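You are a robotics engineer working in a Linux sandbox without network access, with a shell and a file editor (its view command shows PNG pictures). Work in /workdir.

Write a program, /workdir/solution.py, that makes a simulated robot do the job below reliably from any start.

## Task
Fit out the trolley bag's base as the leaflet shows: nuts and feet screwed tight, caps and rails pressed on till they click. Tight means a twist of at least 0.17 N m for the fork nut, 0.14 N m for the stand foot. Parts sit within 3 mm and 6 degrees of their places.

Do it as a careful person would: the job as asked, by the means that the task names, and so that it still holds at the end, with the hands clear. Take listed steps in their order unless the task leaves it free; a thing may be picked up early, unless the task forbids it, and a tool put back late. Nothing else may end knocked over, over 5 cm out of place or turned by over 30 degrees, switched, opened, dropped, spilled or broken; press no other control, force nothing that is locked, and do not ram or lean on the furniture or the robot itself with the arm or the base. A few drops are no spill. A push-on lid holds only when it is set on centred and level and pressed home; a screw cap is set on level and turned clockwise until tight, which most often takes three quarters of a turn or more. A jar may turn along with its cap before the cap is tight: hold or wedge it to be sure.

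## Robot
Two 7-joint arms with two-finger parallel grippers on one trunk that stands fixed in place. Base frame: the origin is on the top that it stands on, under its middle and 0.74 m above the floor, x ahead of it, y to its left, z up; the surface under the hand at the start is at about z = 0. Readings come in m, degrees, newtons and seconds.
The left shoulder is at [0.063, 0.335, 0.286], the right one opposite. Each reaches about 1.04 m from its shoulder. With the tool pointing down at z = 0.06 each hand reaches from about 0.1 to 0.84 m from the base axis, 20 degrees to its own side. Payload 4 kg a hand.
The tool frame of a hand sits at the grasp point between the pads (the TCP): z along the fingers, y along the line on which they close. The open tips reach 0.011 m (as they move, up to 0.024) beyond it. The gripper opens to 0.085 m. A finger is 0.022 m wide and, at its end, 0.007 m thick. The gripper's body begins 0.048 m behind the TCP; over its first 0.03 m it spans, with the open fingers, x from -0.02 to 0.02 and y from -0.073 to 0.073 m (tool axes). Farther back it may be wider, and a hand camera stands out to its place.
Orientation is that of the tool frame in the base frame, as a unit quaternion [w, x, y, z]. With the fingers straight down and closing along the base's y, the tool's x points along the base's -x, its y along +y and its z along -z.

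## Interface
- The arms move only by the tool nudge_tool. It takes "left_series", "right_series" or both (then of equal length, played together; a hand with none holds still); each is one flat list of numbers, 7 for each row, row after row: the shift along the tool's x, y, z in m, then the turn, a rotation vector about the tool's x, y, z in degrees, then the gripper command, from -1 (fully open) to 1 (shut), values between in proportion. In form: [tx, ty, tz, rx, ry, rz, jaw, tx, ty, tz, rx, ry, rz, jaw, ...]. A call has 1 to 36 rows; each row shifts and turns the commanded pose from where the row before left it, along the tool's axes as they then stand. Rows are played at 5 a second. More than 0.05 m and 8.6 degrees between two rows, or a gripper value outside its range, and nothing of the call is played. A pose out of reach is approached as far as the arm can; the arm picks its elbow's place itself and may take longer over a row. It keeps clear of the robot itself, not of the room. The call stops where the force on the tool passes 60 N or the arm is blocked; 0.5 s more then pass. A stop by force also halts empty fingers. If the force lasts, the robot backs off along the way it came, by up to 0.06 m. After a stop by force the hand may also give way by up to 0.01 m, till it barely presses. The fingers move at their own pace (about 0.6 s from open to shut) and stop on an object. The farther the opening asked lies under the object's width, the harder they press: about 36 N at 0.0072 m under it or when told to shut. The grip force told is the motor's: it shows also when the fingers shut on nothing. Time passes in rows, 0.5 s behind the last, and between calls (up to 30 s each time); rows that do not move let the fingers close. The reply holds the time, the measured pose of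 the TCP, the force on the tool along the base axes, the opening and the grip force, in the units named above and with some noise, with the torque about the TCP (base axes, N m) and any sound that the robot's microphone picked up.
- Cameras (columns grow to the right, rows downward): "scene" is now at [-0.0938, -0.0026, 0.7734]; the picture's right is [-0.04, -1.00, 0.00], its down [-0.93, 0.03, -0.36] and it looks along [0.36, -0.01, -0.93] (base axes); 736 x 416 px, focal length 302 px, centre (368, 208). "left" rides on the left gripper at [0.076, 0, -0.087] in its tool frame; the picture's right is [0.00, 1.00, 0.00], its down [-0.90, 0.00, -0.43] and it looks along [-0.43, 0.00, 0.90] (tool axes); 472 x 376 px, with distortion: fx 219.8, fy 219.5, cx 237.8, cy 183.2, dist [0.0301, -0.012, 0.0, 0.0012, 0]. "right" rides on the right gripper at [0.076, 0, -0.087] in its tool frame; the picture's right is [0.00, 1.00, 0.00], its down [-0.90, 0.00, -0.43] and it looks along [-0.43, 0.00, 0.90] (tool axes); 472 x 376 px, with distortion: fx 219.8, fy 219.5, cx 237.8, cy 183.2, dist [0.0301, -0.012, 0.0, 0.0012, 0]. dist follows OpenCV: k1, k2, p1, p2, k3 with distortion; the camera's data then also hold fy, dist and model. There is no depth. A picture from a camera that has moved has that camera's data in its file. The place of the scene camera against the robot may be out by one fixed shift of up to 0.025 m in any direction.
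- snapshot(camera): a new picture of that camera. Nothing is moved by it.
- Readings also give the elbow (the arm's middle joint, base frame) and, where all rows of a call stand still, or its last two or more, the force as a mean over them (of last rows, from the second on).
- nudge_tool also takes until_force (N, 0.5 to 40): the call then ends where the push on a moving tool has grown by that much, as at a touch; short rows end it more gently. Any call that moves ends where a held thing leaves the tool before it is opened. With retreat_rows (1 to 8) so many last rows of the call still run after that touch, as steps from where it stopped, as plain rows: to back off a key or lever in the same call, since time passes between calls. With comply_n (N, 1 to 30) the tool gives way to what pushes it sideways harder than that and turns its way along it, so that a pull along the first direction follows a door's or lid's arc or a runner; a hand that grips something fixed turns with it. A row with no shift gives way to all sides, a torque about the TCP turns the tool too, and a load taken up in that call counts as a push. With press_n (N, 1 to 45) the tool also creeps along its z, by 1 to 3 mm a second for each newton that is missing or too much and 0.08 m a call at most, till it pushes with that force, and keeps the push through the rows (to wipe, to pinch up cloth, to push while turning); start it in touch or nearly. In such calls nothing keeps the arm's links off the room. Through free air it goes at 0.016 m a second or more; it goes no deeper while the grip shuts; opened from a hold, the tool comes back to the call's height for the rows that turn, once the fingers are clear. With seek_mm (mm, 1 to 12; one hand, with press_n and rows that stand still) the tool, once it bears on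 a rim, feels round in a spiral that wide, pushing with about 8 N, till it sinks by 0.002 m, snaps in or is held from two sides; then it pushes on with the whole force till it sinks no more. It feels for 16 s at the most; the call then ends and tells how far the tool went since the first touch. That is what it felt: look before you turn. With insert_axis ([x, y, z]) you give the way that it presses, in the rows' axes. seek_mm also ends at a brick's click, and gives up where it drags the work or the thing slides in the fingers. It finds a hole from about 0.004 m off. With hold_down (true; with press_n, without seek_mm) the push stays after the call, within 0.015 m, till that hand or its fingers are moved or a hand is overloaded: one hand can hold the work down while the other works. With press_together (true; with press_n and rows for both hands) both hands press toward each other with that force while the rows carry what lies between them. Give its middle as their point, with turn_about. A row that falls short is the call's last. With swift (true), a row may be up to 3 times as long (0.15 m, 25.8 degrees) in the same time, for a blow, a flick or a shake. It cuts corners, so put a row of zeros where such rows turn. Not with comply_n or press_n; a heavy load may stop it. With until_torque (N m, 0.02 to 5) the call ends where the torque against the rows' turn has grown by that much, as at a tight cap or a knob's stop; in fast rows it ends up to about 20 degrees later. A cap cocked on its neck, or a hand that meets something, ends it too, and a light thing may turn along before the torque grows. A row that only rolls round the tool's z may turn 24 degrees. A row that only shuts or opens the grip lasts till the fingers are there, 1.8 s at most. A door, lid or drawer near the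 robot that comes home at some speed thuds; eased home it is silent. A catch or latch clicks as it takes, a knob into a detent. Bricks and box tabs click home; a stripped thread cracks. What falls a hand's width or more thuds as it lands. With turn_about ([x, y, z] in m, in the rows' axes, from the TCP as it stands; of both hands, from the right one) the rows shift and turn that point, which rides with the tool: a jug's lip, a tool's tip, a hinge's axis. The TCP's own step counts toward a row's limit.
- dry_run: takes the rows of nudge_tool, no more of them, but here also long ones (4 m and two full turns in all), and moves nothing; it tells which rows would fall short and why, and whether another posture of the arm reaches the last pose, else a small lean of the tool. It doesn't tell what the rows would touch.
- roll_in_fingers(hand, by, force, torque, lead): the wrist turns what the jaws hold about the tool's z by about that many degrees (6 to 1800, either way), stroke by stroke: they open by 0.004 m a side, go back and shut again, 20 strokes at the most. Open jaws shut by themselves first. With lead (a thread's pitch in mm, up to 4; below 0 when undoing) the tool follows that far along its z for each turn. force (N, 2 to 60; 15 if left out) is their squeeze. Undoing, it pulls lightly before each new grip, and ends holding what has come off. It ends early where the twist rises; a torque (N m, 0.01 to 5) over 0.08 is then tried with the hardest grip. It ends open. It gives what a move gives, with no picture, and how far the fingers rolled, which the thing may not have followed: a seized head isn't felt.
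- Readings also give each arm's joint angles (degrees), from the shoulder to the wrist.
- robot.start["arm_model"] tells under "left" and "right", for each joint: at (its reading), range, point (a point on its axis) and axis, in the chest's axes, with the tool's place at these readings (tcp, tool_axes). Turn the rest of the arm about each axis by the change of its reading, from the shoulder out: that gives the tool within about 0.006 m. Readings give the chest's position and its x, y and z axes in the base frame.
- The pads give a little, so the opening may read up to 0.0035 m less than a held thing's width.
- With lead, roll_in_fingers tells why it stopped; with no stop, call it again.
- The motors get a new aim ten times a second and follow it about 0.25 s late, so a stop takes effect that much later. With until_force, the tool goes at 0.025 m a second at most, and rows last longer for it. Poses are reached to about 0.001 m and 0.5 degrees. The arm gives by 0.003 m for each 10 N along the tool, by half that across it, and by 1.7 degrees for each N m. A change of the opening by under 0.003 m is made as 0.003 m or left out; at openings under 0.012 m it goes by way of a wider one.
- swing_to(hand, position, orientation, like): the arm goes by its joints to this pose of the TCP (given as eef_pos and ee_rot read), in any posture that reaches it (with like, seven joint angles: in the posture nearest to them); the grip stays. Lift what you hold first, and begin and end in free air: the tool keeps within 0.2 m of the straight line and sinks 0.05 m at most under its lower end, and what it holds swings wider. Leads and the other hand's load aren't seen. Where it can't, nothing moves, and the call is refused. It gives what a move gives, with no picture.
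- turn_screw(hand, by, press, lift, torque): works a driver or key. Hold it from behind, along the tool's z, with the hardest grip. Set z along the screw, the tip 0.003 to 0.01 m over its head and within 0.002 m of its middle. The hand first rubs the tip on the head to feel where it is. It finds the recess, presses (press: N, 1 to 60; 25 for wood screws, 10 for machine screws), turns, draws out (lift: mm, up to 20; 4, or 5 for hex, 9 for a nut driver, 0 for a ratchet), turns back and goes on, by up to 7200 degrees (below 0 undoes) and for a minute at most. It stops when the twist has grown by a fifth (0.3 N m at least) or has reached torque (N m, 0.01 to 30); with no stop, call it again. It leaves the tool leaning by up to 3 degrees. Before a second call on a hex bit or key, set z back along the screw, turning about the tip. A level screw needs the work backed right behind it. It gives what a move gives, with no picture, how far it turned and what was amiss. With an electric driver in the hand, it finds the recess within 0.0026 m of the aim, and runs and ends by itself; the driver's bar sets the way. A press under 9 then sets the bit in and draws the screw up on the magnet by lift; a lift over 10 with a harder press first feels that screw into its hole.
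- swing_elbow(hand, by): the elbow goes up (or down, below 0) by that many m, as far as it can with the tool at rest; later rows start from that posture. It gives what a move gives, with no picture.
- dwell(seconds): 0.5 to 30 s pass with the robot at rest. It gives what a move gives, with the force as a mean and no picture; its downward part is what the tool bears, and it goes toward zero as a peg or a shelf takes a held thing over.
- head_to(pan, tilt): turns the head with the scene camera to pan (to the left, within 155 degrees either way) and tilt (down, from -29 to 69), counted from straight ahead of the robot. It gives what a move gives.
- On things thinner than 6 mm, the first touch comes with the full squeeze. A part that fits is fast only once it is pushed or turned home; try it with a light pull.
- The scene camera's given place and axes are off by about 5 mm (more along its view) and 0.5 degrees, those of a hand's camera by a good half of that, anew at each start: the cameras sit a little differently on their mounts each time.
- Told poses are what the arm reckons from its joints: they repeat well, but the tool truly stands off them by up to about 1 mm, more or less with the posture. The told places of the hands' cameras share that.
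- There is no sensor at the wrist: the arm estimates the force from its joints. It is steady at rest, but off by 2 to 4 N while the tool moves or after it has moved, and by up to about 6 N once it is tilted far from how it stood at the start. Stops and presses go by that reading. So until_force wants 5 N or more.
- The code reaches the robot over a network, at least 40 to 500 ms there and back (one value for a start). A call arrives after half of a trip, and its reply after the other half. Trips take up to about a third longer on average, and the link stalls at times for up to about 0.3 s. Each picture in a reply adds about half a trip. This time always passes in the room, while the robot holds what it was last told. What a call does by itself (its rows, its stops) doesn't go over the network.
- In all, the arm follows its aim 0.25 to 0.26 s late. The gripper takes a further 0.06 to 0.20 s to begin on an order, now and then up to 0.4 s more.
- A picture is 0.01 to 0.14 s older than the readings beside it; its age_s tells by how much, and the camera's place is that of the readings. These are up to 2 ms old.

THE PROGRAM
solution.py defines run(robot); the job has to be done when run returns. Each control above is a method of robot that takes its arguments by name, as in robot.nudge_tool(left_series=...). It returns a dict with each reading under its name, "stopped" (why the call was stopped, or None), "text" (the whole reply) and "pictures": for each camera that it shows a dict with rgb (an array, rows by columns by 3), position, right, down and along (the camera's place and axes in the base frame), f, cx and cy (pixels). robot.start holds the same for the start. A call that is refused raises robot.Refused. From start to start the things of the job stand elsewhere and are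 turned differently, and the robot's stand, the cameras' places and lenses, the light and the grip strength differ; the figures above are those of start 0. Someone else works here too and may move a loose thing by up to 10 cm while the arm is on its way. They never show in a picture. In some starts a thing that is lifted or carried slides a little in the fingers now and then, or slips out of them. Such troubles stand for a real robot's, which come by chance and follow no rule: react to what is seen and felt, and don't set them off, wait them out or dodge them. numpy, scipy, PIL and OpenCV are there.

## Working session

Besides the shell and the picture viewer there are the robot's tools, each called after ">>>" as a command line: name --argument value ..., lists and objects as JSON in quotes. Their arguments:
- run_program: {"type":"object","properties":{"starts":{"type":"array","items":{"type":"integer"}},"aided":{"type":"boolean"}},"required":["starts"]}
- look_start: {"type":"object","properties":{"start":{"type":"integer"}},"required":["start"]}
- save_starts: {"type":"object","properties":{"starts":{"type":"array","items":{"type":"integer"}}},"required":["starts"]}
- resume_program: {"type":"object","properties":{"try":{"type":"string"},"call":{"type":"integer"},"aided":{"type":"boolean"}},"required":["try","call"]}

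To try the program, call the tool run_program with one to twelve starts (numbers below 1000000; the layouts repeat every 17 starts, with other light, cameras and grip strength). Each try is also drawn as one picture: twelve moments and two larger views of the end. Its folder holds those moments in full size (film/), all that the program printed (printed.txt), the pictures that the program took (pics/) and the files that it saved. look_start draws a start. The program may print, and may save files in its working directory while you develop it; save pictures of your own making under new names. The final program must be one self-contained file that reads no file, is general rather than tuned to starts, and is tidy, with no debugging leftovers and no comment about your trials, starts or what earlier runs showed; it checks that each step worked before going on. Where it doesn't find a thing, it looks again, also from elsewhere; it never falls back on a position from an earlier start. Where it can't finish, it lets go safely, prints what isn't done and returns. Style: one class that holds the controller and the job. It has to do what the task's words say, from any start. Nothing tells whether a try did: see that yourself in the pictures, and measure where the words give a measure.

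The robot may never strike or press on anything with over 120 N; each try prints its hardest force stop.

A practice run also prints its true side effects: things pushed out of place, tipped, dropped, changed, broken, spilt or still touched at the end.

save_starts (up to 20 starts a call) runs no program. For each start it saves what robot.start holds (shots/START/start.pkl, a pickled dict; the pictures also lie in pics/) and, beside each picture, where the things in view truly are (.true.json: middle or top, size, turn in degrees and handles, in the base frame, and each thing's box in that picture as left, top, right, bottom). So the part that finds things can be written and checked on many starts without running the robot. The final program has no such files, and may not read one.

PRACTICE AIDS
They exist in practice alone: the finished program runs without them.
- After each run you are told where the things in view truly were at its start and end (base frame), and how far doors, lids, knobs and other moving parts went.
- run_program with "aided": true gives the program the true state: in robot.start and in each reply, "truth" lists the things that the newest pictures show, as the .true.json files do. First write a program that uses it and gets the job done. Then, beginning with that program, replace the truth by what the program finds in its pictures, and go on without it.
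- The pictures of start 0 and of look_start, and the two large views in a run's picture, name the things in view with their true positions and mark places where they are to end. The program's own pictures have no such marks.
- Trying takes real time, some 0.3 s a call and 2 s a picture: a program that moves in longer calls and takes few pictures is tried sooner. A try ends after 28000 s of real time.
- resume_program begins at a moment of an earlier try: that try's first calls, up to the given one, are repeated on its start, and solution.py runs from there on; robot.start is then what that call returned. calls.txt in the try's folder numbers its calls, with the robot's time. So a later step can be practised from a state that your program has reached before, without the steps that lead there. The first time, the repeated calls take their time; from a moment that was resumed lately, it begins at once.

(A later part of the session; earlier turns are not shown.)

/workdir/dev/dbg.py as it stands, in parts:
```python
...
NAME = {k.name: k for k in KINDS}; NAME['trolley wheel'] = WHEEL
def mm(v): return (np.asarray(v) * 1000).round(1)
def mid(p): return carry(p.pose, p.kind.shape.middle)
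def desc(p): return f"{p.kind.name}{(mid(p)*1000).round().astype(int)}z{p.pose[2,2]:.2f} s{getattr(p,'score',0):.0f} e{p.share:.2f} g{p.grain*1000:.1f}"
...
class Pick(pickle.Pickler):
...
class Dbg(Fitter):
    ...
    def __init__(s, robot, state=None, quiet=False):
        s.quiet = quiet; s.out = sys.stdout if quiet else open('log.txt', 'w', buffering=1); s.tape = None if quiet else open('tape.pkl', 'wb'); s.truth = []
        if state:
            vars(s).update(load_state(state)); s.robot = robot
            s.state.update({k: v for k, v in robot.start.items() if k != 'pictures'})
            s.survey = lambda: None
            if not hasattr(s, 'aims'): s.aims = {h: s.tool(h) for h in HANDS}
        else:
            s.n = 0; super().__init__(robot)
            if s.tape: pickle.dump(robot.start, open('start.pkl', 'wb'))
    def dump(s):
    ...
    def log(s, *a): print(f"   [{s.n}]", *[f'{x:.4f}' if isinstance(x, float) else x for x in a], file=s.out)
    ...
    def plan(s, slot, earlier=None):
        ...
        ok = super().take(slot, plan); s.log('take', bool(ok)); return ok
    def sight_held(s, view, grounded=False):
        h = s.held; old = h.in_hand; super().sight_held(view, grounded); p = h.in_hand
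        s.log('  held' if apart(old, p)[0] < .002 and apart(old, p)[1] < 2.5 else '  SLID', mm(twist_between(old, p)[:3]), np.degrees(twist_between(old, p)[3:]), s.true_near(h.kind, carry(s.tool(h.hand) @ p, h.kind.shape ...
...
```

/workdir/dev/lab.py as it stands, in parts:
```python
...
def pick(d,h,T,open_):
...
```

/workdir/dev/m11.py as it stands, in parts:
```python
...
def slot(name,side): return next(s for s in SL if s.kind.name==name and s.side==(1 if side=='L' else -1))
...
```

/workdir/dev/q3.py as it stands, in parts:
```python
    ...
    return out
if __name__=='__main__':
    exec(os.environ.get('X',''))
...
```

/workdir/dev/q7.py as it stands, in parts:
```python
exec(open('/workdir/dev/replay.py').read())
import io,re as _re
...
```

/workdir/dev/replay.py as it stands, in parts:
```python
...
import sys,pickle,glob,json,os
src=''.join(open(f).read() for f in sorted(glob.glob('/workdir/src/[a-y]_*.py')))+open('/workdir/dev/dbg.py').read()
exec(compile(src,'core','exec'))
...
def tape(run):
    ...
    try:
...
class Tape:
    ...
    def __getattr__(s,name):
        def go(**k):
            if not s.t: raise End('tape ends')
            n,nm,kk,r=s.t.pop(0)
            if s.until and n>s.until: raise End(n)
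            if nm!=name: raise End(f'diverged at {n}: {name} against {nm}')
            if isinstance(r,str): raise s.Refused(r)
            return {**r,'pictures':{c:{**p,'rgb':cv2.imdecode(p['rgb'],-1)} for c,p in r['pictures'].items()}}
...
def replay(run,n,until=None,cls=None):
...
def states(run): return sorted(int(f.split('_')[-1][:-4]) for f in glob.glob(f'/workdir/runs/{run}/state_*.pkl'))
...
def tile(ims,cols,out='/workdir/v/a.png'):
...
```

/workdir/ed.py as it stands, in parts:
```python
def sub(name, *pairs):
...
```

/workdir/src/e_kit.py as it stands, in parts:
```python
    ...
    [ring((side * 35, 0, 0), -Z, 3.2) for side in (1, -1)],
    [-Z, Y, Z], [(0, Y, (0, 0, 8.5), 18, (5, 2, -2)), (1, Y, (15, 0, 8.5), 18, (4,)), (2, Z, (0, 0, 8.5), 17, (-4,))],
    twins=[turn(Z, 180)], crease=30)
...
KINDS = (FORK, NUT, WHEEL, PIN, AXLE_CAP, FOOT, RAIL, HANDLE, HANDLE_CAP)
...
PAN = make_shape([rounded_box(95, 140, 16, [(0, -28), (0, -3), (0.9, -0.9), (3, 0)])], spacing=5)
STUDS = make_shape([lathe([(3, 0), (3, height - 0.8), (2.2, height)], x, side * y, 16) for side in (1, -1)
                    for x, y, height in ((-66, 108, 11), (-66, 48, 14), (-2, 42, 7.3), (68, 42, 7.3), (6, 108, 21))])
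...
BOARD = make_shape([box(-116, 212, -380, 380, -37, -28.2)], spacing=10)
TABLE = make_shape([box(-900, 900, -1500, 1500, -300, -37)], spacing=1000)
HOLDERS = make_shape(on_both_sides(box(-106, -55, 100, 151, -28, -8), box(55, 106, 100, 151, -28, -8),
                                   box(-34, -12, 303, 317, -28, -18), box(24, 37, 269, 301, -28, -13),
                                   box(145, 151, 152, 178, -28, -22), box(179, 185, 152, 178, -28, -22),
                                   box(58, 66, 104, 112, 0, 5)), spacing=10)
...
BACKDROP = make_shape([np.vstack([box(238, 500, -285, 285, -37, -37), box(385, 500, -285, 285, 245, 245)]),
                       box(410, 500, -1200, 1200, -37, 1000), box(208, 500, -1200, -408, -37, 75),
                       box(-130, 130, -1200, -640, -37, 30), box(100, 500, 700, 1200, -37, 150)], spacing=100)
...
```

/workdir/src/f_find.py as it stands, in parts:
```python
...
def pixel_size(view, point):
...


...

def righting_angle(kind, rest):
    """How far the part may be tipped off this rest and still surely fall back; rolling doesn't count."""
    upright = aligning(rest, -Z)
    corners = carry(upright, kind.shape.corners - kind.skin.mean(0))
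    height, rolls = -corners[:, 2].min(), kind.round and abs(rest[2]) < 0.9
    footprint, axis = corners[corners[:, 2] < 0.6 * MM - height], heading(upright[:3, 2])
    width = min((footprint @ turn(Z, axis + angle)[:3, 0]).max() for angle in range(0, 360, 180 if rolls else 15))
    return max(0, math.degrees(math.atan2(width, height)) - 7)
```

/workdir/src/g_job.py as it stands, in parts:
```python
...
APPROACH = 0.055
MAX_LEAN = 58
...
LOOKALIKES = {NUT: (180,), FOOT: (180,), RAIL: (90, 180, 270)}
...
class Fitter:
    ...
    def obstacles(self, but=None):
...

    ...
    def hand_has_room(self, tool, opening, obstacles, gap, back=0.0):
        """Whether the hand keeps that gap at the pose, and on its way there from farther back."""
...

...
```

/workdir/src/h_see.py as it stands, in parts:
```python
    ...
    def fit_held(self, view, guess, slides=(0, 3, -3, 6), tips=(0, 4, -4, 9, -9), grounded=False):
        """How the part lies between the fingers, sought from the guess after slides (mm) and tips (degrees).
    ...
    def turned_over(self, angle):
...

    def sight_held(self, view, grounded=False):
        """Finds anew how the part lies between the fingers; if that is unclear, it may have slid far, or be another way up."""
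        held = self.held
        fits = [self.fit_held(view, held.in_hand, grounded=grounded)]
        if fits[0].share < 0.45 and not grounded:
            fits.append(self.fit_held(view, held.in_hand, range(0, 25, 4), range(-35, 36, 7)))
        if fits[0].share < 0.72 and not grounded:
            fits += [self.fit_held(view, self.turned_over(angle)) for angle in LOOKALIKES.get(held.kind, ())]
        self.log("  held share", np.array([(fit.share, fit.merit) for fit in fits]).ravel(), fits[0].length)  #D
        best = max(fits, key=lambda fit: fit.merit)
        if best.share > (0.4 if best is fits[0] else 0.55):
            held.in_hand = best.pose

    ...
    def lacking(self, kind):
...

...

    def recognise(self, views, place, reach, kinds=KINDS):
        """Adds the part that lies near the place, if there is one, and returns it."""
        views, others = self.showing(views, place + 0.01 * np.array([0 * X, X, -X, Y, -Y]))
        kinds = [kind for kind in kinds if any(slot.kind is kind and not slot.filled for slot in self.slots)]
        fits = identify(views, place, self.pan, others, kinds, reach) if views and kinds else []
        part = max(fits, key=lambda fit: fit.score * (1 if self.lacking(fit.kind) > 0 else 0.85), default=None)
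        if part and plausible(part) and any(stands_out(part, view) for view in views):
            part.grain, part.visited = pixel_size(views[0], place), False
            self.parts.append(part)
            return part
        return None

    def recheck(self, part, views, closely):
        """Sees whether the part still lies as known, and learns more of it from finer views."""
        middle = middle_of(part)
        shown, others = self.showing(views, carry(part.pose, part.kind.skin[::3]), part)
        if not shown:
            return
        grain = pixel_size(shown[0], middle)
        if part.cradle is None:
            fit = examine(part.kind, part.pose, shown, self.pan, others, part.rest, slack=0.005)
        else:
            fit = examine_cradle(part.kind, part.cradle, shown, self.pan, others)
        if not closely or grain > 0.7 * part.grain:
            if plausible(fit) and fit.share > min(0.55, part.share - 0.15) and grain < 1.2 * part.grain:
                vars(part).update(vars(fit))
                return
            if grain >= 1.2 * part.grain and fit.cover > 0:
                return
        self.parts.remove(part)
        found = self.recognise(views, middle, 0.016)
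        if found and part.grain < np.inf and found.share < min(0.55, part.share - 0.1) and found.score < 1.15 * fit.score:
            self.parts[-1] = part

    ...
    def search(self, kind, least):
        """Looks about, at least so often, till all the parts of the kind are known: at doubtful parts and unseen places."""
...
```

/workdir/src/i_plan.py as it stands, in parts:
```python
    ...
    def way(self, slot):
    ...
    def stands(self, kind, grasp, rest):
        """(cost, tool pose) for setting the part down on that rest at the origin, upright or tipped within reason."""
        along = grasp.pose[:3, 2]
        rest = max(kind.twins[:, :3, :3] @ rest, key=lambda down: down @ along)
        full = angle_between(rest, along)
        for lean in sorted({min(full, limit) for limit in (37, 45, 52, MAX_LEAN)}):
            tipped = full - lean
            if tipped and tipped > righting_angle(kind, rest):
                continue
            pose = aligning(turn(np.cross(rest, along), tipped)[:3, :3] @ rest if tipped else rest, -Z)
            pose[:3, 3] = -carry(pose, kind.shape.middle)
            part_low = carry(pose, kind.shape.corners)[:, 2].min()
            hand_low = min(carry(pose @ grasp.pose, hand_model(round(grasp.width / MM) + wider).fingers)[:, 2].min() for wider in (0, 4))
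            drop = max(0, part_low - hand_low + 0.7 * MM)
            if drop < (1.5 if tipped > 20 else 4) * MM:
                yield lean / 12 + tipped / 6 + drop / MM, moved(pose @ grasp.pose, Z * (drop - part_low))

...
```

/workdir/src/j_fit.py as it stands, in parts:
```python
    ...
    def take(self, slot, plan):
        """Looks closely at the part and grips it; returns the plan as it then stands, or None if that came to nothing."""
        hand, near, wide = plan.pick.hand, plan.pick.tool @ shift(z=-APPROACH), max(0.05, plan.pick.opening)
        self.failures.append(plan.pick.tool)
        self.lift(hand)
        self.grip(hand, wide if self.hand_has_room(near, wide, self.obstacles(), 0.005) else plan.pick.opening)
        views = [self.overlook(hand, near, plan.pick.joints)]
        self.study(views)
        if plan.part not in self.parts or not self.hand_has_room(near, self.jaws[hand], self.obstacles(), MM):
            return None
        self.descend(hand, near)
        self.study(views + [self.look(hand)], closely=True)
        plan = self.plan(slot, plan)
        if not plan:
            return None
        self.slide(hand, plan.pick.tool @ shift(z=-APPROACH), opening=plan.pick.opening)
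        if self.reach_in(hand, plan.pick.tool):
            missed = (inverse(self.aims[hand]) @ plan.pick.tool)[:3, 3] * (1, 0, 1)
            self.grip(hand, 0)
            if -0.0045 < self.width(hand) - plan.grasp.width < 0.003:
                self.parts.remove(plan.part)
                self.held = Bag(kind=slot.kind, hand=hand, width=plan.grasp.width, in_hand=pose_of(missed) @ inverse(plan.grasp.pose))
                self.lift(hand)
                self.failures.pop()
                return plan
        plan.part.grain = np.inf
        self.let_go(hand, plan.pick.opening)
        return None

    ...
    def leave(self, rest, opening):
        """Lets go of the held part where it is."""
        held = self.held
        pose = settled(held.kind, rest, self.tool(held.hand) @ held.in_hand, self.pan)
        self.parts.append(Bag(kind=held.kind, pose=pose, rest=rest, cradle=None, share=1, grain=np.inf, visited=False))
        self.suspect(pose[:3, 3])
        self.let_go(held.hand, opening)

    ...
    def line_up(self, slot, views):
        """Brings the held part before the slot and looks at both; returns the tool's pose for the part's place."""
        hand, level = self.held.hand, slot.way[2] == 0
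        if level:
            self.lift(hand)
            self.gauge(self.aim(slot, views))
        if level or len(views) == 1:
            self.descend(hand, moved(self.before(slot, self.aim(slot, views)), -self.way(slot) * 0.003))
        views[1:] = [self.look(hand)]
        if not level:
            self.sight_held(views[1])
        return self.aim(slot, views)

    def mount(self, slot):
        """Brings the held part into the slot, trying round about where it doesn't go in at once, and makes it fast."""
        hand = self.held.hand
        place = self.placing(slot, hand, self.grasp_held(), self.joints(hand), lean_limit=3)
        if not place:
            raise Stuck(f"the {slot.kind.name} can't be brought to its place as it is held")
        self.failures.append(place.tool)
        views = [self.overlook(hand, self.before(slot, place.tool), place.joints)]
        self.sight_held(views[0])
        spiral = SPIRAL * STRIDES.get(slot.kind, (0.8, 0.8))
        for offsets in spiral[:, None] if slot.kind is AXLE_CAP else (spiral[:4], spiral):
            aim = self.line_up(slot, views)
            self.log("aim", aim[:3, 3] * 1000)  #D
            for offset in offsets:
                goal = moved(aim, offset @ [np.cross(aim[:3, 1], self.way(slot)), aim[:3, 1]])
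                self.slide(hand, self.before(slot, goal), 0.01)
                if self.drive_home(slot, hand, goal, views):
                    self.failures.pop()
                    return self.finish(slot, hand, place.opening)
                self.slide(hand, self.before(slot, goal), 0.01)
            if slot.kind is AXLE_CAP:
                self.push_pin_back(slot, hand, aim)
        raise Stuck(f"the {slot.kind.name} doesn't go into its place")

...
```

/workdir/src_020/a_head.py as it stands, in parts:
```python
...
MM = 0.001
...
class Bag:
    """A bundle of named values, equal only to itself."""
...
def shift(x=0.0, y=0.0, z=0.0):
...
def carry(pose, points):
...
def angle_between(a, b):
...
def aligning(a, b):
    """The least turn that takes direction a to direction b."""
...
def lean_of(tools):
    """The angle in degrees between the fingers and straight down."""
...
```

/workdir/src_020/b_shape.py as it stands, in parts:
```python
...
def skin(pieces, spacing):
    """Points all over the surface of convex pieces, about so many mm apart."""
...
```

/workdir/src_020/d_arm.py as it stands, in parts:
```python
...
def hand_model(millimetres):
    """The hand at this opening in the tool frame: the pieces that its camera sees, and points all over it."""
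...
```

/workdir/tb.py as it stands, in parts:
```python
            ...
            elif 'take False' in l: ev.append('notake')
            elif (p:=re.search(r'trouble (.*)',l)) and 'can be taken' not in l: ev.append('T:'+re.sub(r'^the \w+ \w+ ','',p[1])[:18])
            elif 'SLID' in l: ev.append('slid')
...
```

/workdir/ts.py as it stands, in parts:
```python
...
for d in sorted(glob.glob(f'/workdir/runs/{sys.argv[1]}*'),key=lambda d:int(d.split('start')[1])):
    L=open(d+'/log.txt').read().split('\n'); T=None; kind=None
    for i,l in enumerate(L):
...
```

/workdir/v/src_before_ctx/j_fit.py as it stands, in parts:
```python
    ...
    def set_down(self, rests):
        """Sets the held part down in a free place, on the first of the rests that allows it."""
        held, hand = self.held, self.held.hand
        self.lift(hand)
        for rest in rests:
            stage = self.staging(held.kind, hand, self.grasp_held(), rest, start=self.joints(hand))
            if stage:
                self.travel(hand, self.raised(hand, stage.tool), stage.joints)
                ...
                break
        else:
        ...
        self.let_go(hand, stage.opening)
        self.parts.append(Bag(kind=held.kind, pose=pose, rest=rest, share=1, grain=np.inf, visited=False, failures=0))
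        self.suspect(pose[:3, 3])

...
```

```bash
cd /workdir; python3 tb.py 021 5 | cut -c1-330; cat dev/pp.py
```

```text
2 skid rail GAVE UP [61]z0.0r8>0,0,-1 notake [72]noplan [72]z0.0r8>0,0,-1 notake [82]z0.0r45>0,0,-1 notake [100]noplan [102]z0.0r7>0,0,-1 notake [108]z0.0r38>0,0,-1 notake [115]noplan
2 stand foot ok [513]noplan [538]z-0.3l9>1,0,0 slid [589]z-0.1r40>0,0,-1 notake [594]z-0.0r29>0,0,-1 [624]z1.0r notake [628]z1.0r
3 skid rail GAVE UP [41]z-1.0l23>0,1,0 [60]z-0.0l>0,0,-1 notake [65]z-1.0l14>0,1,0 [85]z1.0l notake [99]z-1.0l15>0,1,0 slid [117]z0.0l7>0,0,-1 notake [122]z-1.0l15>0,1,0 [142]z-1.0l15>0,1,0
3 wheel ok [486]z1.0l37>1,0,0 [507]z-0.0l15 notake [513]noplan [536]z0.0l notake [557]z-0.0l
5 skid rail GAVE UP [40]noplan [46]noplan [49]z-1.0l5>0,1,0 notake [53]noplan [57]z-1.0l5>0,1,0 notake [64]noplan [66]noplan [67]noplan
5 wheel fork GAVE UP [327]noplan [328]noplan [329]noplan [330]noplan [340]noplan [341]noplan [342]noplan [343]noplan
5 grab handle ok [445]z-0.0r40>0,0,-1 notake [458]noplan [460]noplan T:no grab handle is  [481]noplan T:no grab handle is  [508]z-0.0l39>0,0,-1 [533]z1.0l slid
6 skid rail GAVE UP [83]z-1.0l15>0,1,0 [106]z0.0l>0,0,-1 notake [111]z-1.0l15>0,1,0 [131]z-1.0l15>0,1,0 [156]z0.0l>0,0,-1 notake [161]z-1.0l15>0,1,0 [178]z0.0l>0,0,-1 notake [183]z-1.0r15>0,1,0
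6 wheel ok [366]z1.0l37>1,0,0 notake [376]z1.0l>0,0,-1 [394]z1.0l37>1,0,0 notake [401]z1.0l37>1,0,0 [423]z0.0l
8 skid rail GAVE UP [41]noplan [47]noplan [48]noplan [49]noplan [56]noplan [57]noplan [58]noplan [59]noplan
8 fork nut ok [104]z-1.0l30>1,0,0 notake [112]z0.0l15>0,0,-1 notake [116]z-1.0l30>1,0,0 [133]z-0.0l33>0,0,-1 notake [146]z0.0l37>0,0,-1 [167]z1.0l
8 handle cap WRONG 0/90 [186]z1.0l
8 wheel fork GAVE UP [278]z0.0l52>0,0,-1 notake [287]noplan [289]noplan [296]z1.0l notake [304]noplan [304]noplan [310]z0.0l52>0,0,-1 notake [317]noplan
10 skid rail WRONG 9/85 [41]z1.0l7
10 fork nut ok [152]z-1.0l30>1,0,0 [176]z0.0l45>0,0,-1 notake [183]z0.0r45>0,0,-1 notake [195]z-0.0r33>0,0,-1 [222]z1.0r T:slipped out of the [233]z-0.0r30>0,0,-1 [255]z1.0r
10 grab handle GAVE UP [327]noplan [332]noplan [333]noplan [334]noplan [339]noplan [340]noplan [341]noplan [342]noplan
10 axle cap GAVE UP [430]noplan [443]noplan [451]noplan [458]noplan [468]noplan [471]noplan [479]noplan [486]noplan
12 skid rail WRONG 35/49 [61]z1.0l slid T:slipped out of the
12 fork nut ok [107]z-0.0l15>1,0,0 [151]z0.0l33>0,0,-1 notake [155]z0.7l49 notake [160]z-0.0l23>0,0,-1 [191]z1.0l
12 handle cap ok [302]z1.0r notake [316]z0.0r>1,0,0 [333]z0.0r30>0,0,-1 notake [337]z0.0r30>0,0,-1 slid [367]z1.0r slid
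12 axle cap GAVE UP [401]noplan [406]noplan [413]noplan [436]noplan [450]noplan [453]noplan [460]noplan [465]noplan
13 skid rail ok [61]z0.0r15>0,0,-1 [80]z1.0r notake [85]z0.0r>0,0,-1 [101]z-0.0l7>0,0,-1 [126]z1.0l
13 fork nut ok [180]z1.0l notake [191]z-1.0l37>1,0,0 [211]z-0.0l53>0,0,-1 notake [218]z0.0r33>0,0,-1 notake [234]noplan [260]z0.0r22>0,0,-1 [290]z1.0r
16 skid rail ok [41]z1.0r notake [55]z0.0r15>0,0,-1 [75]z1.0r notake [80]z-0.0l7>0,0,-1 slid [117]z1.0l notake [122]z1.0l
16 handle cap WRONG 0/86 [371]z1.0l23>0,0,-1 slid [390]z1.0l slid
16 handle cap WRONG 0/86 [404]z1.0r
20 skid rail ok [92]z0.0l15>0,0,-1 slid [117]z1.0l notake [122]z-0.0l7>0,0,-1 [138]z0.0l>0,0,-1 [162]z1.0l notake [167]z1.0l
20 fork nut GAVE UP [199]z-0.0l>1,0,0 [228]z-0.0l38>0,0,-1 notake [232]z-0.0l30>0,0,-1 [251]z1.0l notake [266]z-1.0l30>1,0,0 slid [288]z-0.0l45>0,0,-1 [306]z1.0l notake [313]z-1.0l38>1,0,0 slid
20 wheel ok [362]z1.0l38>1,0,0 notake [377]z1.0l>0,0,-1 [395]z1.0l38>1,0,0 notake [402]z1.0r37>1,0,0 [431]z-0.7r33 notake [435]z-0.0l15
20 axle pin ok [553]z-0.1l15>1,0,0 notake [571]z0.0r15>1,0,0 notake [578]noplan [580]z-0.0l23>1,0,0 [610]z-0.0l notake [614]z-0.1l5 notake [620]z-0.0l15
30 axle pin GAVE UP [193]noplan [198]noplan [203]noplan [206]noplan [213]noplan [226]noplan [229]noplan [232]noplan
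30 grab handle GAVE UP [428]noplan [434]noplan [435]noplan [436]noplan [441]noplan [442]noplan [445]noplan [446]noplan
33 fork nut ok [94]z0.0r45>0,0,-1 slid [112]z1.0r notake [119]z-1.0r37>1,0,0 [137]z0.0r33>0,0,-1 slid [163]z1.0r
33 fork nut ok [197]z0.0l15>1,0,0 [236]z0.0l37>0,0,-1 notake [240]z0.0l33>0,0,-1 slid [259]z1.0l notake [274]z-1.0l30>1,0,0 [292]z0.0r37>0,0,-1 [314]z1.0r
33 wheel GAVE UP [347]noplan [361]z1.0r37>1,0,0 notake [374]noplan [400]noplan [420]z1.0l37>1,0,0 notake [429]noplan [456]z1.0l38>1,0,0 [480]z0.7l19 notake
"""pp.py run n n ...: the pictures of these calls (or the next ones), tiled into v/a.png"""
import sys,glob,cv2,numpy as np,pickle
def tape(run):
    f=open(f'/workdir/runs/{run}/tape.pkl','rb'); out=[]
    try:
        while True: out.append(pickle.load(f))
    except Exception: return out
ims=[]
for a in sys.argv[1:]:
    if '_' in a: run=a; T=[e for e in tape(run) if e[1]=='snapshot']; continue
    e=next(e for e in T if e[0]>=int(a)); im=cv2.imdecode(list(e[3]['pictures'].values())[0]['rgb'],-1)[...,::-1]; im=(255*(im/255)**.75).astype(np.uint8)
    if im.shape[1]>500: im=cv2.resize(im,None,fx=472/736,fy=472/736)
    cv2.putText(im,f'{run[-7:]} {e[0]}',(4,14),0,.45,(0,255,255),1); ims.append(im)
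cols=min(len(ims),3 if len(ims)!=4 else 2); M=np.zeros((376*((len(ims)+cols-1)//cols),472*cols,3),np.uint8)
for k,i in enumerate(ims): M[k//cols*376:k//cols*376+i.shape[0],k%cols*472:k%cols*472+i.shape[1]]=i
cv2.imwrite('/workdir/v/a.png',M)
```

```bash
cd /workdir; cat > dev/top.py <<'E'
"""top.py run n kind ...: plan view of the believed scene round the parts of that kind"""
exec(open('/workdir/dev/replay.py').read())
import io
def topview(f,centre,half=.09,size=300,extra=()):
    im=np.full((size,size,3),(60,90,70),np.uint8); items=[]
    for shape,pose in f.obstacles()+[(BACKDROP,f.pan)]+list(extra):
        if shape is TABLE: continue
        col={id(PAN):(200,70,80),id(BOARD):(170,140,100),id(HOLDERS):(210,190,150),id(STUDS):(255,255,255),id(BACKDROP):(90,90,140)}.get(id(shape),(70,70,70))
        for p in shape.pieces: q=carry(pose,p); items.append((q[:,2].max(),q,col))
    def px(q): return np.c_[size/2-(q[:,1]-centre[1])/half*size/2,size/2-(q[:,0]-centre[0])/half*size/2].round().astype(np.int32)
    for z,q,col in sorted(items,key=lambda t:t[0]):
        h=cv2.convexHull(px(q)); cv2.fillConvexPoly(im,h,col); cv2.polylines(im,[h],True,(0,0,0),1)
    for c,r in [((0,0),.055)]+[(a.shoulder[:2],.055) for a in f.arms.values()]: cv2.circle(im,tuple(int(v) for v in px(np.array([c]))[0]),int(r/half*size/2),(0,0,255),2)
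    return im
if __name__=='__main__':
    A=sys.argv[1:]; ims=[]
    for run,n,kind in zip(A[::3],A[1::3],A[2::3]):
        run='021_start'+run if run.isdigit() else run
        n=max(s for s in states(run) if s<=int(n)); f=replay(run,n); f.out=io.StringIO()
        T=[e for e in tape(run) if e[0]<=n and not isinstance(e[3],str) and 'truth' in e[3]]
        ps=[p for p in f.parts if kind in p.kind.name]
        print(run,n,[desc(p) for p in ps],'| true',[(mm(t['centre']),t['tilt']) for t in T[-1][3]['truth'] if kind in t['name']])
        for p in ps:
            im=topview(f,mid(p)); cv2.putText(im,f'{run[4:]} {kind}',(3,14),0,.45,(255,255,0),1); ims.append(im)
    tile(ims,5)
E
python3 dev/top.py 5 40 rail 5 327 fork 8 41 rail 8 289 fork 10 327 grab 10 430 'axle cap' 12 401 'axle cap' 30 193 pin 30 428 grab 2 72 rail 33 347 wheel
```

```text
021_start5 40 ['skid rail[517 389  14]z0.99 s5880 e0.84 g1.1'] | true [(array([512., 389.,  16.]), 10), (array([339., 281.,  18.]), 0)]
021_start5 327 ['wheel fork[493 301  33]z1.00 s11320 e0.80 g0.9', 'fork nut[170 400  12]z0.61 s971 e0.60 g1.2', 'fork nut[354  19  45]z1.00 s3374 e0.84 g0.7'] | true [(array([492., 301.,  33.]), 0), (array([ 317., -166.,   24.]), 142), (array([166., 401.,  11.]), 43), (array([352.,  19.,  45.]), 0)]
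021_start8 41 ['skid rail[441 415  17]z1.00 s7319 e0.88 g0.9'] | true [(array([424., 267.,  18.]), 0), (array([440., 415.,  18.]), 0)]
021_start8 289 ['fork nut[150 300   8]z1.00 s737 e0.84 g1.4', 'fork nut[474  50  17]z1.00 s1954 e0.88 g1.3'] | true [(array([437., 355.,  33.]), 0), (array([ 259., -144.,   28.]), 90), (array([151., 299.,   8.]), 0), (array([474.,  50.,  17.]), 0)]
021_start10 327 [] | true [(array([261., 206.,  41.]), 17)]
021_start10 430 ['axle cap[267 332  26]z-0.00 s181 e0.64 g1.0'] | true [(array([267., 330.,  26.]), 90), (array([ 337., -282.,   18.]), 90)]
021_start12 401 ['axle cap[217 382  26]z-0.00 s523 e0.72 g0.9'] | true [(array([217., 380.,  26.]), 90), (array([464.,  -4.,  14.]), 79)]
021_start30 193 ['axle pin[ 323 -364   15]z-0.09 s315 e0.68 g1.1'] | true [(array([ 349., -288.,   16.]), 95)]
021_start30 428 [] | true [(array([ 148., -362.,   15.]), 100)]
021_start2 72 [] | true [(array([395., 289.,  18.]), 0), (array([ 287., -168.,   46.]), 90)]
021_start33 347 ['wheel fork[451 337  18]z-0.86 s13959 e0.66 g0.7', 'wheel fork[455 344  28]z-0.01 s796 e0.61 g1.3', 'wheel[405 -95  37]z-0.00 s12997 e0.77 g0.6', 'wheel fork[478 308  23]z-1.00 s204 e0.69 g1.2', 'wheel fork[ 330 -169   33]z1.00 s6960 e0.83 g0.9', 'wheel fork[191 167  47]z-0.26 s627 e0.44 g1.4'] | true [(array([451., 343.,  33.]), 0), (array([331.,  92.,  48.]), 0), (array([ 330., -169.,   33.]), 0), (array([405., -95.,  37.]), 90)]
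```

```bash
cd /workdir; cp -r src src_021; mkdir -p data/np; cat > dev/np0.py <<'E'
exec(open('/workdir/dev/replay.py').read())
import io,re
i,k=map(int,sys.argv[1].split('/'))
for d in sorted(glob.glob('/workdir/runs/021_*'))[i::k]:
    run=d.split('/')[-1]; L=open(d+'/log.txt').read(); seen=set()
    blocks=L.split('=== ')[1:]
    for b,blk in enumerate(blocks):
        m=re.match(r'\[(\d+)\] t(\d+) cpu\d+ (.*) . try (\d+)',blk)
        if 'can be taken' not in blk: continue
        n=int(m[1])
        if b+1<len(blocks) and blocks[b+1].startswith(f'[{n}]'): continue
        if (m[3],n//60) in seen: continue
        seen.add((m[3],n//60))
        f=replay(run,n); f.out=io.StringIO(); slot=next(s for s in f.slots if s.kind.name==m[3]); slot.tries=int(m[4])
        try: f.search(slot.kind,5*(slot.tries%4==0))
        except End as e: print(run,n,'diverged',e); continue
        dd={a:v for a,v in vars(f).items() if a not in f.SKIP and not callable(v)}; dd['state']={a:v for a,v in f.state.items() if a!='pictures'}
        Pick(open(f'/workdir/data/np/{run}_{n}_{m[3].replace(" ","-")}.pkl','wb')).dump(dd); print(run,n,m[3],[desc(p) for p in f.parts if p.kind is slot.kind],flush=True)
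E
export OMP_NUM_THREADS=1 OPENBLAS_NUM_THREADS=1; (timeout 560 python3 dev/np0.py 0/2 > /tmp/a.txt 2>&1 & timeout 560 python3 dev/np0.py 1/2 > /tmp/b.txt 2>&1; wait); cat /tmp/a.txt /tmp/b.txt | cut -c1-170
```

```text
021_start10 327 grab handle ['grab handle[262 200  15]z-0.95 s2871 e0.90 g1.2']
021_start10 430 axle cap ['axle cap[267 332  26]z-0.00 s181 e0.64 g1.0', 'axle cap[ 337 -281   18]z0.00 s632 e0.89 g1.6']
021_start10 486 axle cap ['axle cap[267 330  26]z-0.00 s418 e0.69 g1.2', 'axle cap[ 338 -282   18]z0.00 s301 e0.80 g1.7']
021_start13 234 fork nut ['fork nut[ 225 -407   18]z1.00 s1326 e0.83 g0.9']
021_start2 100 skid rail ['skid rail[ 286 -168   45]z0.00 s2741 e0.76 g1.2', 'skid rail[396 289  17]z1.00 s2919 e0.87 g1.2', 'skid rail[ 403 -116   18]z0.00 s1680 e0.66 g
021_start2 351 axle cap ['axle cap[ 268 -391   26]z-0.00 s228 e0.82 g1.1', 'axle cap[ 409 -133   18]z0.00 s1682 e0.81 g0.8']
021_start2 513 stand foot ['stand foot[295 365  15]z-0.05 s1082 e0.76 g1.0']
021_start3 513 wheel ['wheel[457 386  37]z-0.00 s1647 e0.92 g1.5']
021_start33 347 wheel ['wheel[405 -95  37]z-0.00 s12997 e0.77 g0.6']
021_start33 374 wheel ['wheel[406 -96  37]z-0.00 s1686 e0.95 g1.4']
021_start33 429 wheel ['wheel[405 -96  37]z0.00 s5475 e0.89 g1.1']
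021_start33 572 grab handle ['grab handle[235 143  47]z-0.04 s490 e0.71 g3.1']
021_start6 664 grab handle ['grab handle[ 190 -195   25]z-1.00 s2167 e0.86 g1.8']
021_start12 262 axle pin ['axle pin[270 358  27]z-0.00 s711 e0.64 g0.9', 'axle pin[ 476 -187    8]z-0.00 s655 e0.61 g1.1', 'axle pin[ 519 -220    6]z-0.09 s885 e0.69 g0.9
021_start12 401 axle cap ['axle cap[217 382  26]z-0.00 s523 e0.72 g0.9', 'axle cap[464  -2   9]z0.00 s632 e0.71 g1.2']
021_start12 436 axle cap ['axle cap[217 382  26]z-0.00 s446 e0.79 g1.1', 'axle cap[463  -2   9]z0.00 s485 e0.70 g1.3']
021_start12 547 wheel ['wheel[405 236  37]z0.00 s5523 e0.90 g0.9']
021_start16 301 axle cap ['axle cap[217 381  26]z0.00 s500 e0.87 g0.8', 'axle cap[ 262 -184   18]z-0.00 s159 e0.81 g2.6']
021_start16 504 axle pin ['axle pin[271 358  27]z-0.00 s2212 e0.67 g0.7', 'axle pin[304 364  15]z-0.09 s134 e0.61 g1.0']
021_start16 589 grab handle ['grab handle[224 131  47]z-0.05 s9708 e0.69 g0.8']
021_start16 601 grab handle ['grab handle[224 131  47]z-0.06 s9115 e0.70 g0.8']
021_start20 470 handle cap ['handle cap[117 433   7]z1.00 s457 e0.67 g1.2', 'handle cap[ 399 -143   16]z-1.00 s107 e0.61 g1.3']
021_start20 578 axle pin ['axle pin[322 508  27]z-0.00 s1907 e0.64 g0.9', 'axle pin[269 342  43]z-0.10 s1712 e0.52 g0.8']
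021_start30 193 axle pin ['axle pin[ 323 -364   15]z-0.09 s315 e0.68 g1.1', 'axle pin[ 317 -319    8]z-0.00 s464 e0.79 g1.6']
021_start30 428 grab handle ['grab handle[ 148 -363   15]z-0.23 s506 e0.76 g3.0']
021_start5 40 skid rail ['skid rail[517 389  14]z0.99 s5880 e0.84 g1.1', 'skid rail[340 281  17]z1.00 s2655 e0.84 g1.2']
021_start5 64 skid rail ['skid rail[504 386  17]z-0.96 s1469 e0.55 g4.0', 'skid rail[339 281  17]z1.00 s395 e0.83 g3.5', 'skid rail[514 390  16]z-0.06 s461 e0.66 g1.1', '
021_start5 327 wheel fork ['wheel fork[493 301  33]z1.00 s11320 e0.80 g0.9', 'wheel fork[ 316 -168   23]z-0.78 s638 e0.96 g3.3']
021_start5 458 grab handle ['grab handle[331 139  47]z-0.02 s3821 e0.74 g3.3']
021_start8 41 skid rail ['skid rail[441 415  17]z1.00 s7319 e0.88 g0.9', 'skid rail[424 268  17]z1.00 s2395 e0.90 g1.2']
021_start8 287 wheel fork ['wheel fork[438 356  32]z1.00 s6793 e0.75 g1.1', 'wheel fork[ 260 -145   28]z-0.00 s10682 e0.85 g0.9']
021_start8 304 wheel fork ['wheel fork[ 260 -144   27]z-0.00 s3784 e0.80 g1.1', 'wheel fork[437 356  32]z1.00 s5321 e0.80 g1.2']
021_start8 384 wheel ['wheel[456 286  37]z-0.00 s1717 e0.88 g1.1']
021_start8 438 wheel ['wheel[454 285  37]z-0.00 s2343 e0.83 g1.1']
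021_start8 492 wheel ['wheel[456 286  37]z-0.00 s2670 e0.92 g1.1']
```

```bash
cd /workdir; cat > dev/np1.py <<'E'
exec(open('/workdir/dev/top.py').read().split("if __name__")[0])
CASES=[('10_327',0),('12_401',1),('2_100',0),('2_513',0),('33_572',0),('6_664',0),('12_262',1),('16_504',1),('16_589',0),('30_193',0),('30_428',0),('5_40',0),('5_327',1),('5_458',0),('8_41',0),('8_287',1),('10_430',1),('20_470',1),('2_351',1),('16_301',1)]
def case(name):
    p=glob.glob(f'/workdir/data/np/021_start{name}_*')[0]; run='021_start'+name.split('_')[0]
    f=Dbg(Bag(start={}),p,quiet=True); f.out=io.StringIO(); kind=NAME[p.split('_')[-1][:-4].replace('-',' ')]
    return f,kind
if __name__=='__main__':
    ims=[]
    for name,i in CASES:
        f,kind=case(name); p=[q for q in f.parts if q.kind is kind][i]
        im=topview(f,mid(p),.1,260); cv2.putText(im,f'{name} {kind.name[-6:]} z{p.pose[2,2]:.1f}',(3,14),0,.45,(255,255,0),1); ims.append(im)
    tile(ims,5)
E
python3 dev/np1.py
```

```text
(no output)
```

View /workdir/v/a.png

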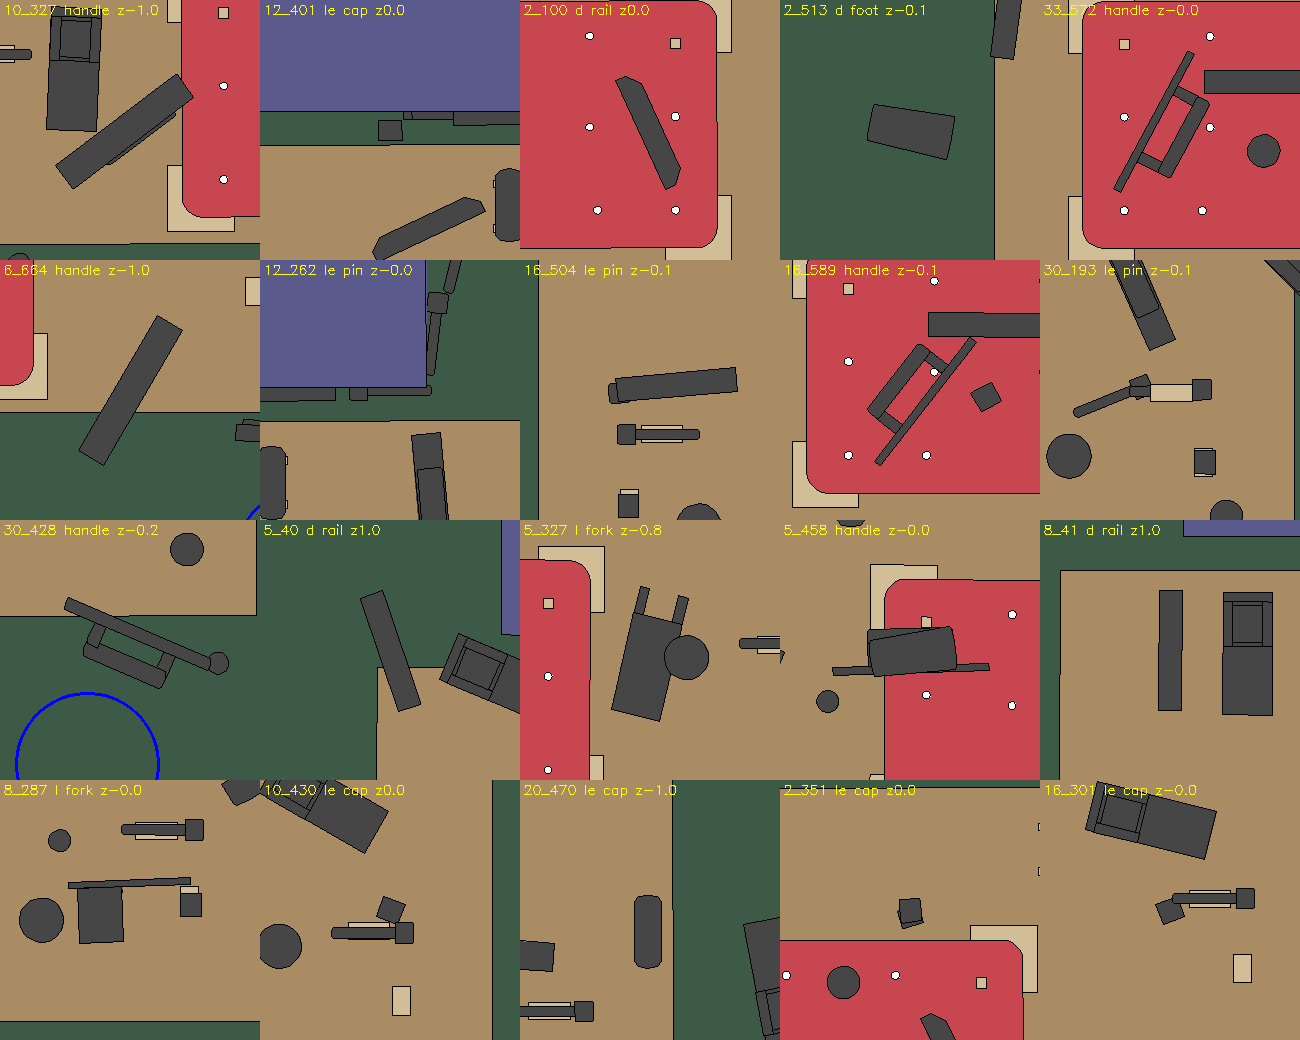

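```bash
cd /workdir; python3 - <<'E'
from ed import *
sub('f','''def righting_angle(kind, rest):
    """How far the part may be tipped off this rest and still surely fall back; rolling doesn't count."""''','''def righting(kind, rest):
    """How far the part may be tipped off this rest and still surely fall back, and how high its middle must rise
    for it to tumble on; rolling doesn't count."""''',
'return max(0, math.degrees(math.atan2(width, height)) - 7)','return max(0, math.degrees(math.atan2(width, height)) - 7), math.hypot(width, height)')
sub('i','''        full = angle_between(rest, along)
''','''        full, (most, crest) = angle_between(rest, along), righting(kind, rest)
''','if tipped and tipped > righting_angle(kind, rest):','if tipped > most:',
'if drop < (1.5 if tipped > 20 else 4) * MM:','if drop < 4 * MM and (tipped < 12 or carry(pose, kind.skin.mean(0))[2] - part_low + drop < crest + 1.5 * MM):')
sub('e','(0, Y, (0, 0, 8.5), 18, (5, 2, -2))','(0, Y, (0, 0, 8.5), 18, (5, 2, -1, -4))')
sub('h','def sight_held(self, view, grounded=False):','def sight_held(self, view, grounded=False, flips=()):',
'''        if fits[0].share < 0.72 and not grounded:
            fits += [self.fit_held(view, self.turned_over(angle)) for angle in LOOKALIKES.get(held.kind, ())]''',
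'''        if fits[0].share < 0.72:
            fits += [self.fit_held(view, self.turned_over(angle)) for angle in flips]''',
'def recognise(self, views, place, reach, kinds=KINDS):\n        """Adds the part that lies near the place, if there is one, and returns it."""',
'def recognise(self, views, place, reach, kinds=KINDS, laid=0 * Z):\n        """Adds the part that lies near the place, if there is one, and returns it; its z may be known to be `laid` one way."""',
'''        part = max(fits, key=lambda fit: fit.score * (1 if self.lacking(fit.kind) > 0 else 0.85), default=None)
''','''        part = max(fits, default=None, key=lambda fit: fit.score * (1 if self.lacking(fit.kind) > 0 else 0.85)
                   * (0.7 if fit.kind in LOOKALIKES and fit.pose[:3, 2] @ laid < -0.6 else 1))
''','part.grain, part.visited = pixel_size(views[0], place), False','part.grain, part.visited, part.laid = pixel_size(views[0], place), False, laid',
'self.recognise(views, middle, 0.016)','self.recognise(views, middle, 0.016, laid=part.laid)')
sub('j','self.sight_held(views[0])','self.sight_held(views[0], flips=LOOKALIKES.get(slot.kind, ()))',
'self.sight_held(views[1])','self.sight_held(views[1], flips=LOOKALIKES.get(slot.kind, ()))',
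'share=1, grain=np.inf, visited=False))','share=1, grain=np.inf, visited=False,\n                              laid=pose[:3, 2]))',
'''        if plan.part not in self.parts or not self.hand_has_room(near, self.jaws[hand], self.obstacles(), MM):
            return None
''','''        plan = plan if plan.part in self.parts else self.plan(slot, plan)
        if not plan or not self.hand_has_room(near := plan.pick.tool @ shift(z=-APPROACH), self.jaws[hand], self.obstacles(), MM):
            return None
''')
sub('dev/dbg.py','def sight_held(s, view, grounded=False):','def sight_held(s, view, grounded=False, flips=()):','super().sight_held(view, grounded)','super().sight_held(view, grounded, flips)',
"            if not hasattr(s, 'aims')","            for p in s.parts: vars(p).setdefault('laid', 0 * Z)\n            if not hasattr(s, 'aims')")
E
cat > /tmp/t.py <<'E'
exec(open('/workdir/dev/replay.py').read())
f=Fitter.__new__(Fitter)
for kind in KINDS:
    print(kind.name,[tuple(np.round([righting(kind,r)[0],righting(kind,r)[1]*1000],0)) for r in kind.rests])
    for a in kind.rests:
        row=[]
        for b in kind.rests:
            best=None
            for g in kind.grasps:
                P=aligning(a,-Z); P[2,3]=-carry(P,kind.shape.corners)[:,2].min()
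                for tw in kind.twins[::2 if kind.round else 1]:
                    T=P@tw@g.pose; l=lean_of(T)
                    if l>MAX_LEAN: continue
                    if carry(T,hand_model(round(g.width/MM)+4).fingers)[:,2].min()<.001 or carry(T,hand_model(round(g.width/MM)+4).body)[:,2].min()<.004: continue
                    for c,_ in f.stands(kind,g,b):
                        c+=g.cost+l/12
                        if best is None or c<best[0]: best=(c,l,lean_of(_),g.width)
            row.append('   --      ' if not best else f'{best[0]:4.1f} {best[1]:2.0f}>{best[2]:2.0f} w{best[3]*1000:.0f}')
        print('  ',np.round(a,1),' | '.join(row))
E
OMP_NUM_THREADS=1 timeout 550 python3 /tmp/t.py | sed 's/np.float64//g'
```

```text
wheel fork [((45.0), (24.0)), ((31.0), (24.0)), ((31.0), (24.0)), ((2.0), (33.0)), ((0.0), (37.0)), ((22.0), (33.0))]
   [-0. -0. -1.]  0.0  0> 0 w38 |  8.5 45>45 w34 |  8.5 45>45 w34 |    --       |  8.2 45>54 w38 |    --      
   [0. 1. 0.]  8.5 37>53 w34 |  1.0  0> 0 w34 |    --       |  8.5 37>53 w34 |    --       |  9.8 30>58 w34
   [-0. -1. -0.]  8.5 37>53 w34 |    --       |  1.0  0> 0 w34 |  8.5 38>52 w34 |    --       |  9.8 30>58 w34
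   [0. 0. 1.]    --       |  8.5 53>37 w34 |  8.5 45>45 w34 |  0.0  0> 0 w38 |  6.8 30>51 w38 |  3.2  0>38 w38
   [1.  0.  0.1]  8.2 46>53 w38 |    --       |    --       |  6.8 29>52 w38 |  0.2  1> 1 w38 | 10.9 51>58 w38
   [-0.6  0.   0.8]    --       | 11.7 44>58 w34 | 11.7 44>58 w34 |  3.2  1>38 w38 |    --       |  0.2  1> 1 w38
fork nut [((32.0), (12.0)), ((15.0), (13.0)), ((53.0), (14.0)), ((0.0), (13.0))]
   [-0. -0. -1.]  0.0  0> 0 w25 |  8.1 37>52 w25 |    --       |  4.1  7>41 w25
   [1. 0. 0.]  8.1 52>38 w25 |  0.0  0> 0 w25 |  9.4 45>37 w25 |  3.4  8>34 w25
   [0. 0. 1.]    --       |  9.5 22>58 w25 |  0.6  0> 0 w25 |    --      
   [ 0.8  0.  -0.7]  4.1 34>15 w25 |  3.4  4>37 w25 | 14.0 56>45 w25 |  0.6  4> 4 w25
wheel [((0.0), (28.0)), ((58.0), (25.0))]
   [1. 0. 0.]  0.0  0> 0 w21 |  8.5 53>37 w56
   [-0. -0. -1.]  8.5 37>52 w56 |  1.0  0> 0 w56
axle pin [((0.0), (12.0)), ((49.0), (13.0)), ((8.0), (25.0))]
   [1. 0. 0.]  0.0  0> 0 w16 |  0.4  0> 5 w16 |    --      
   [1.  0.  0.1]  0.4  5> 0 w16 |  0.4  2> 2 w16 |    --      
   [-0. -0. -1.]    --       |    --       |    --      
axle cap [((35.0), (12.0)), ((41.0), (11.0)), ((39.0), (12.0))]
   [1. 0. 0.]  0.0  0> 0 w18 |  7.7 30>58 w18 |  9.7 38>45 w18
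   [-0. -0. -1.]  7.9 52>37 w18 |  0.0  0> 0 w18 |    --      
   [0. 0. 1.]  9.5 37>53 w18 |    --       |  1.0  0> 0 w18
stand foot [((22.0), (35.0)), ((56.0), (35.0)), ((17.0), (35.0))]
   [-0. -0. -1.]  0.0  0> 0 w31 |  8.0 45>45 w31 |    --      
   [1. 0. 0.]  8.3 40>52 w31 |  0.5  3> 3 w31 |  7.9 35>53 w31
   [0. 0. 1.]    --       |  7.7 30>52 w31 |  0.0  0> 0 w31
skid rail [((42.0), (12.0)), ((33.0), (12.0)), ((35.0), (13.0))]
   [-0. -0. -1.]  0.0  0> 0 w18 |    --       |    --      
   [0. 1. 0.] 12.7  0>52 w17 |  2.0  0> 0 w17 |    --      
   [0. 0. 1.]    --       |    --       |  0.0  0> 0 w18
grab handle [((37.0), (16.0)), ((41.0), (16.0)), ((12.0), (24.0))]
   [-0. -0. -1.]  0.0  0> 0 w20 |  9.3 45>47 w66 |    --      
   [0. 1. 0.]  9.3 40>53 w66 |  1.4  2> 2 w66 |  8.9 50>38 w66
   [0. 0. 1.]    --       |  8.9 45>43 w66 |  1.0  0> 0 w66
handle cap [((43.0), (10.0)), ((32.0), (10.0)), ((39.0), (11.0))]
   [-0. -0. -1.]  0.0  0> 0 w17 |  9.2 37>45 w17 |    --      
   [1. 0. 0.]  9.4 30>52 w17 |  0.0  0> 0 w17 | 10.6 23>37 w17
   [0. 0. 1.]    --       | 10.6 15>52 w17 |  0.0  0> 0 w17
```

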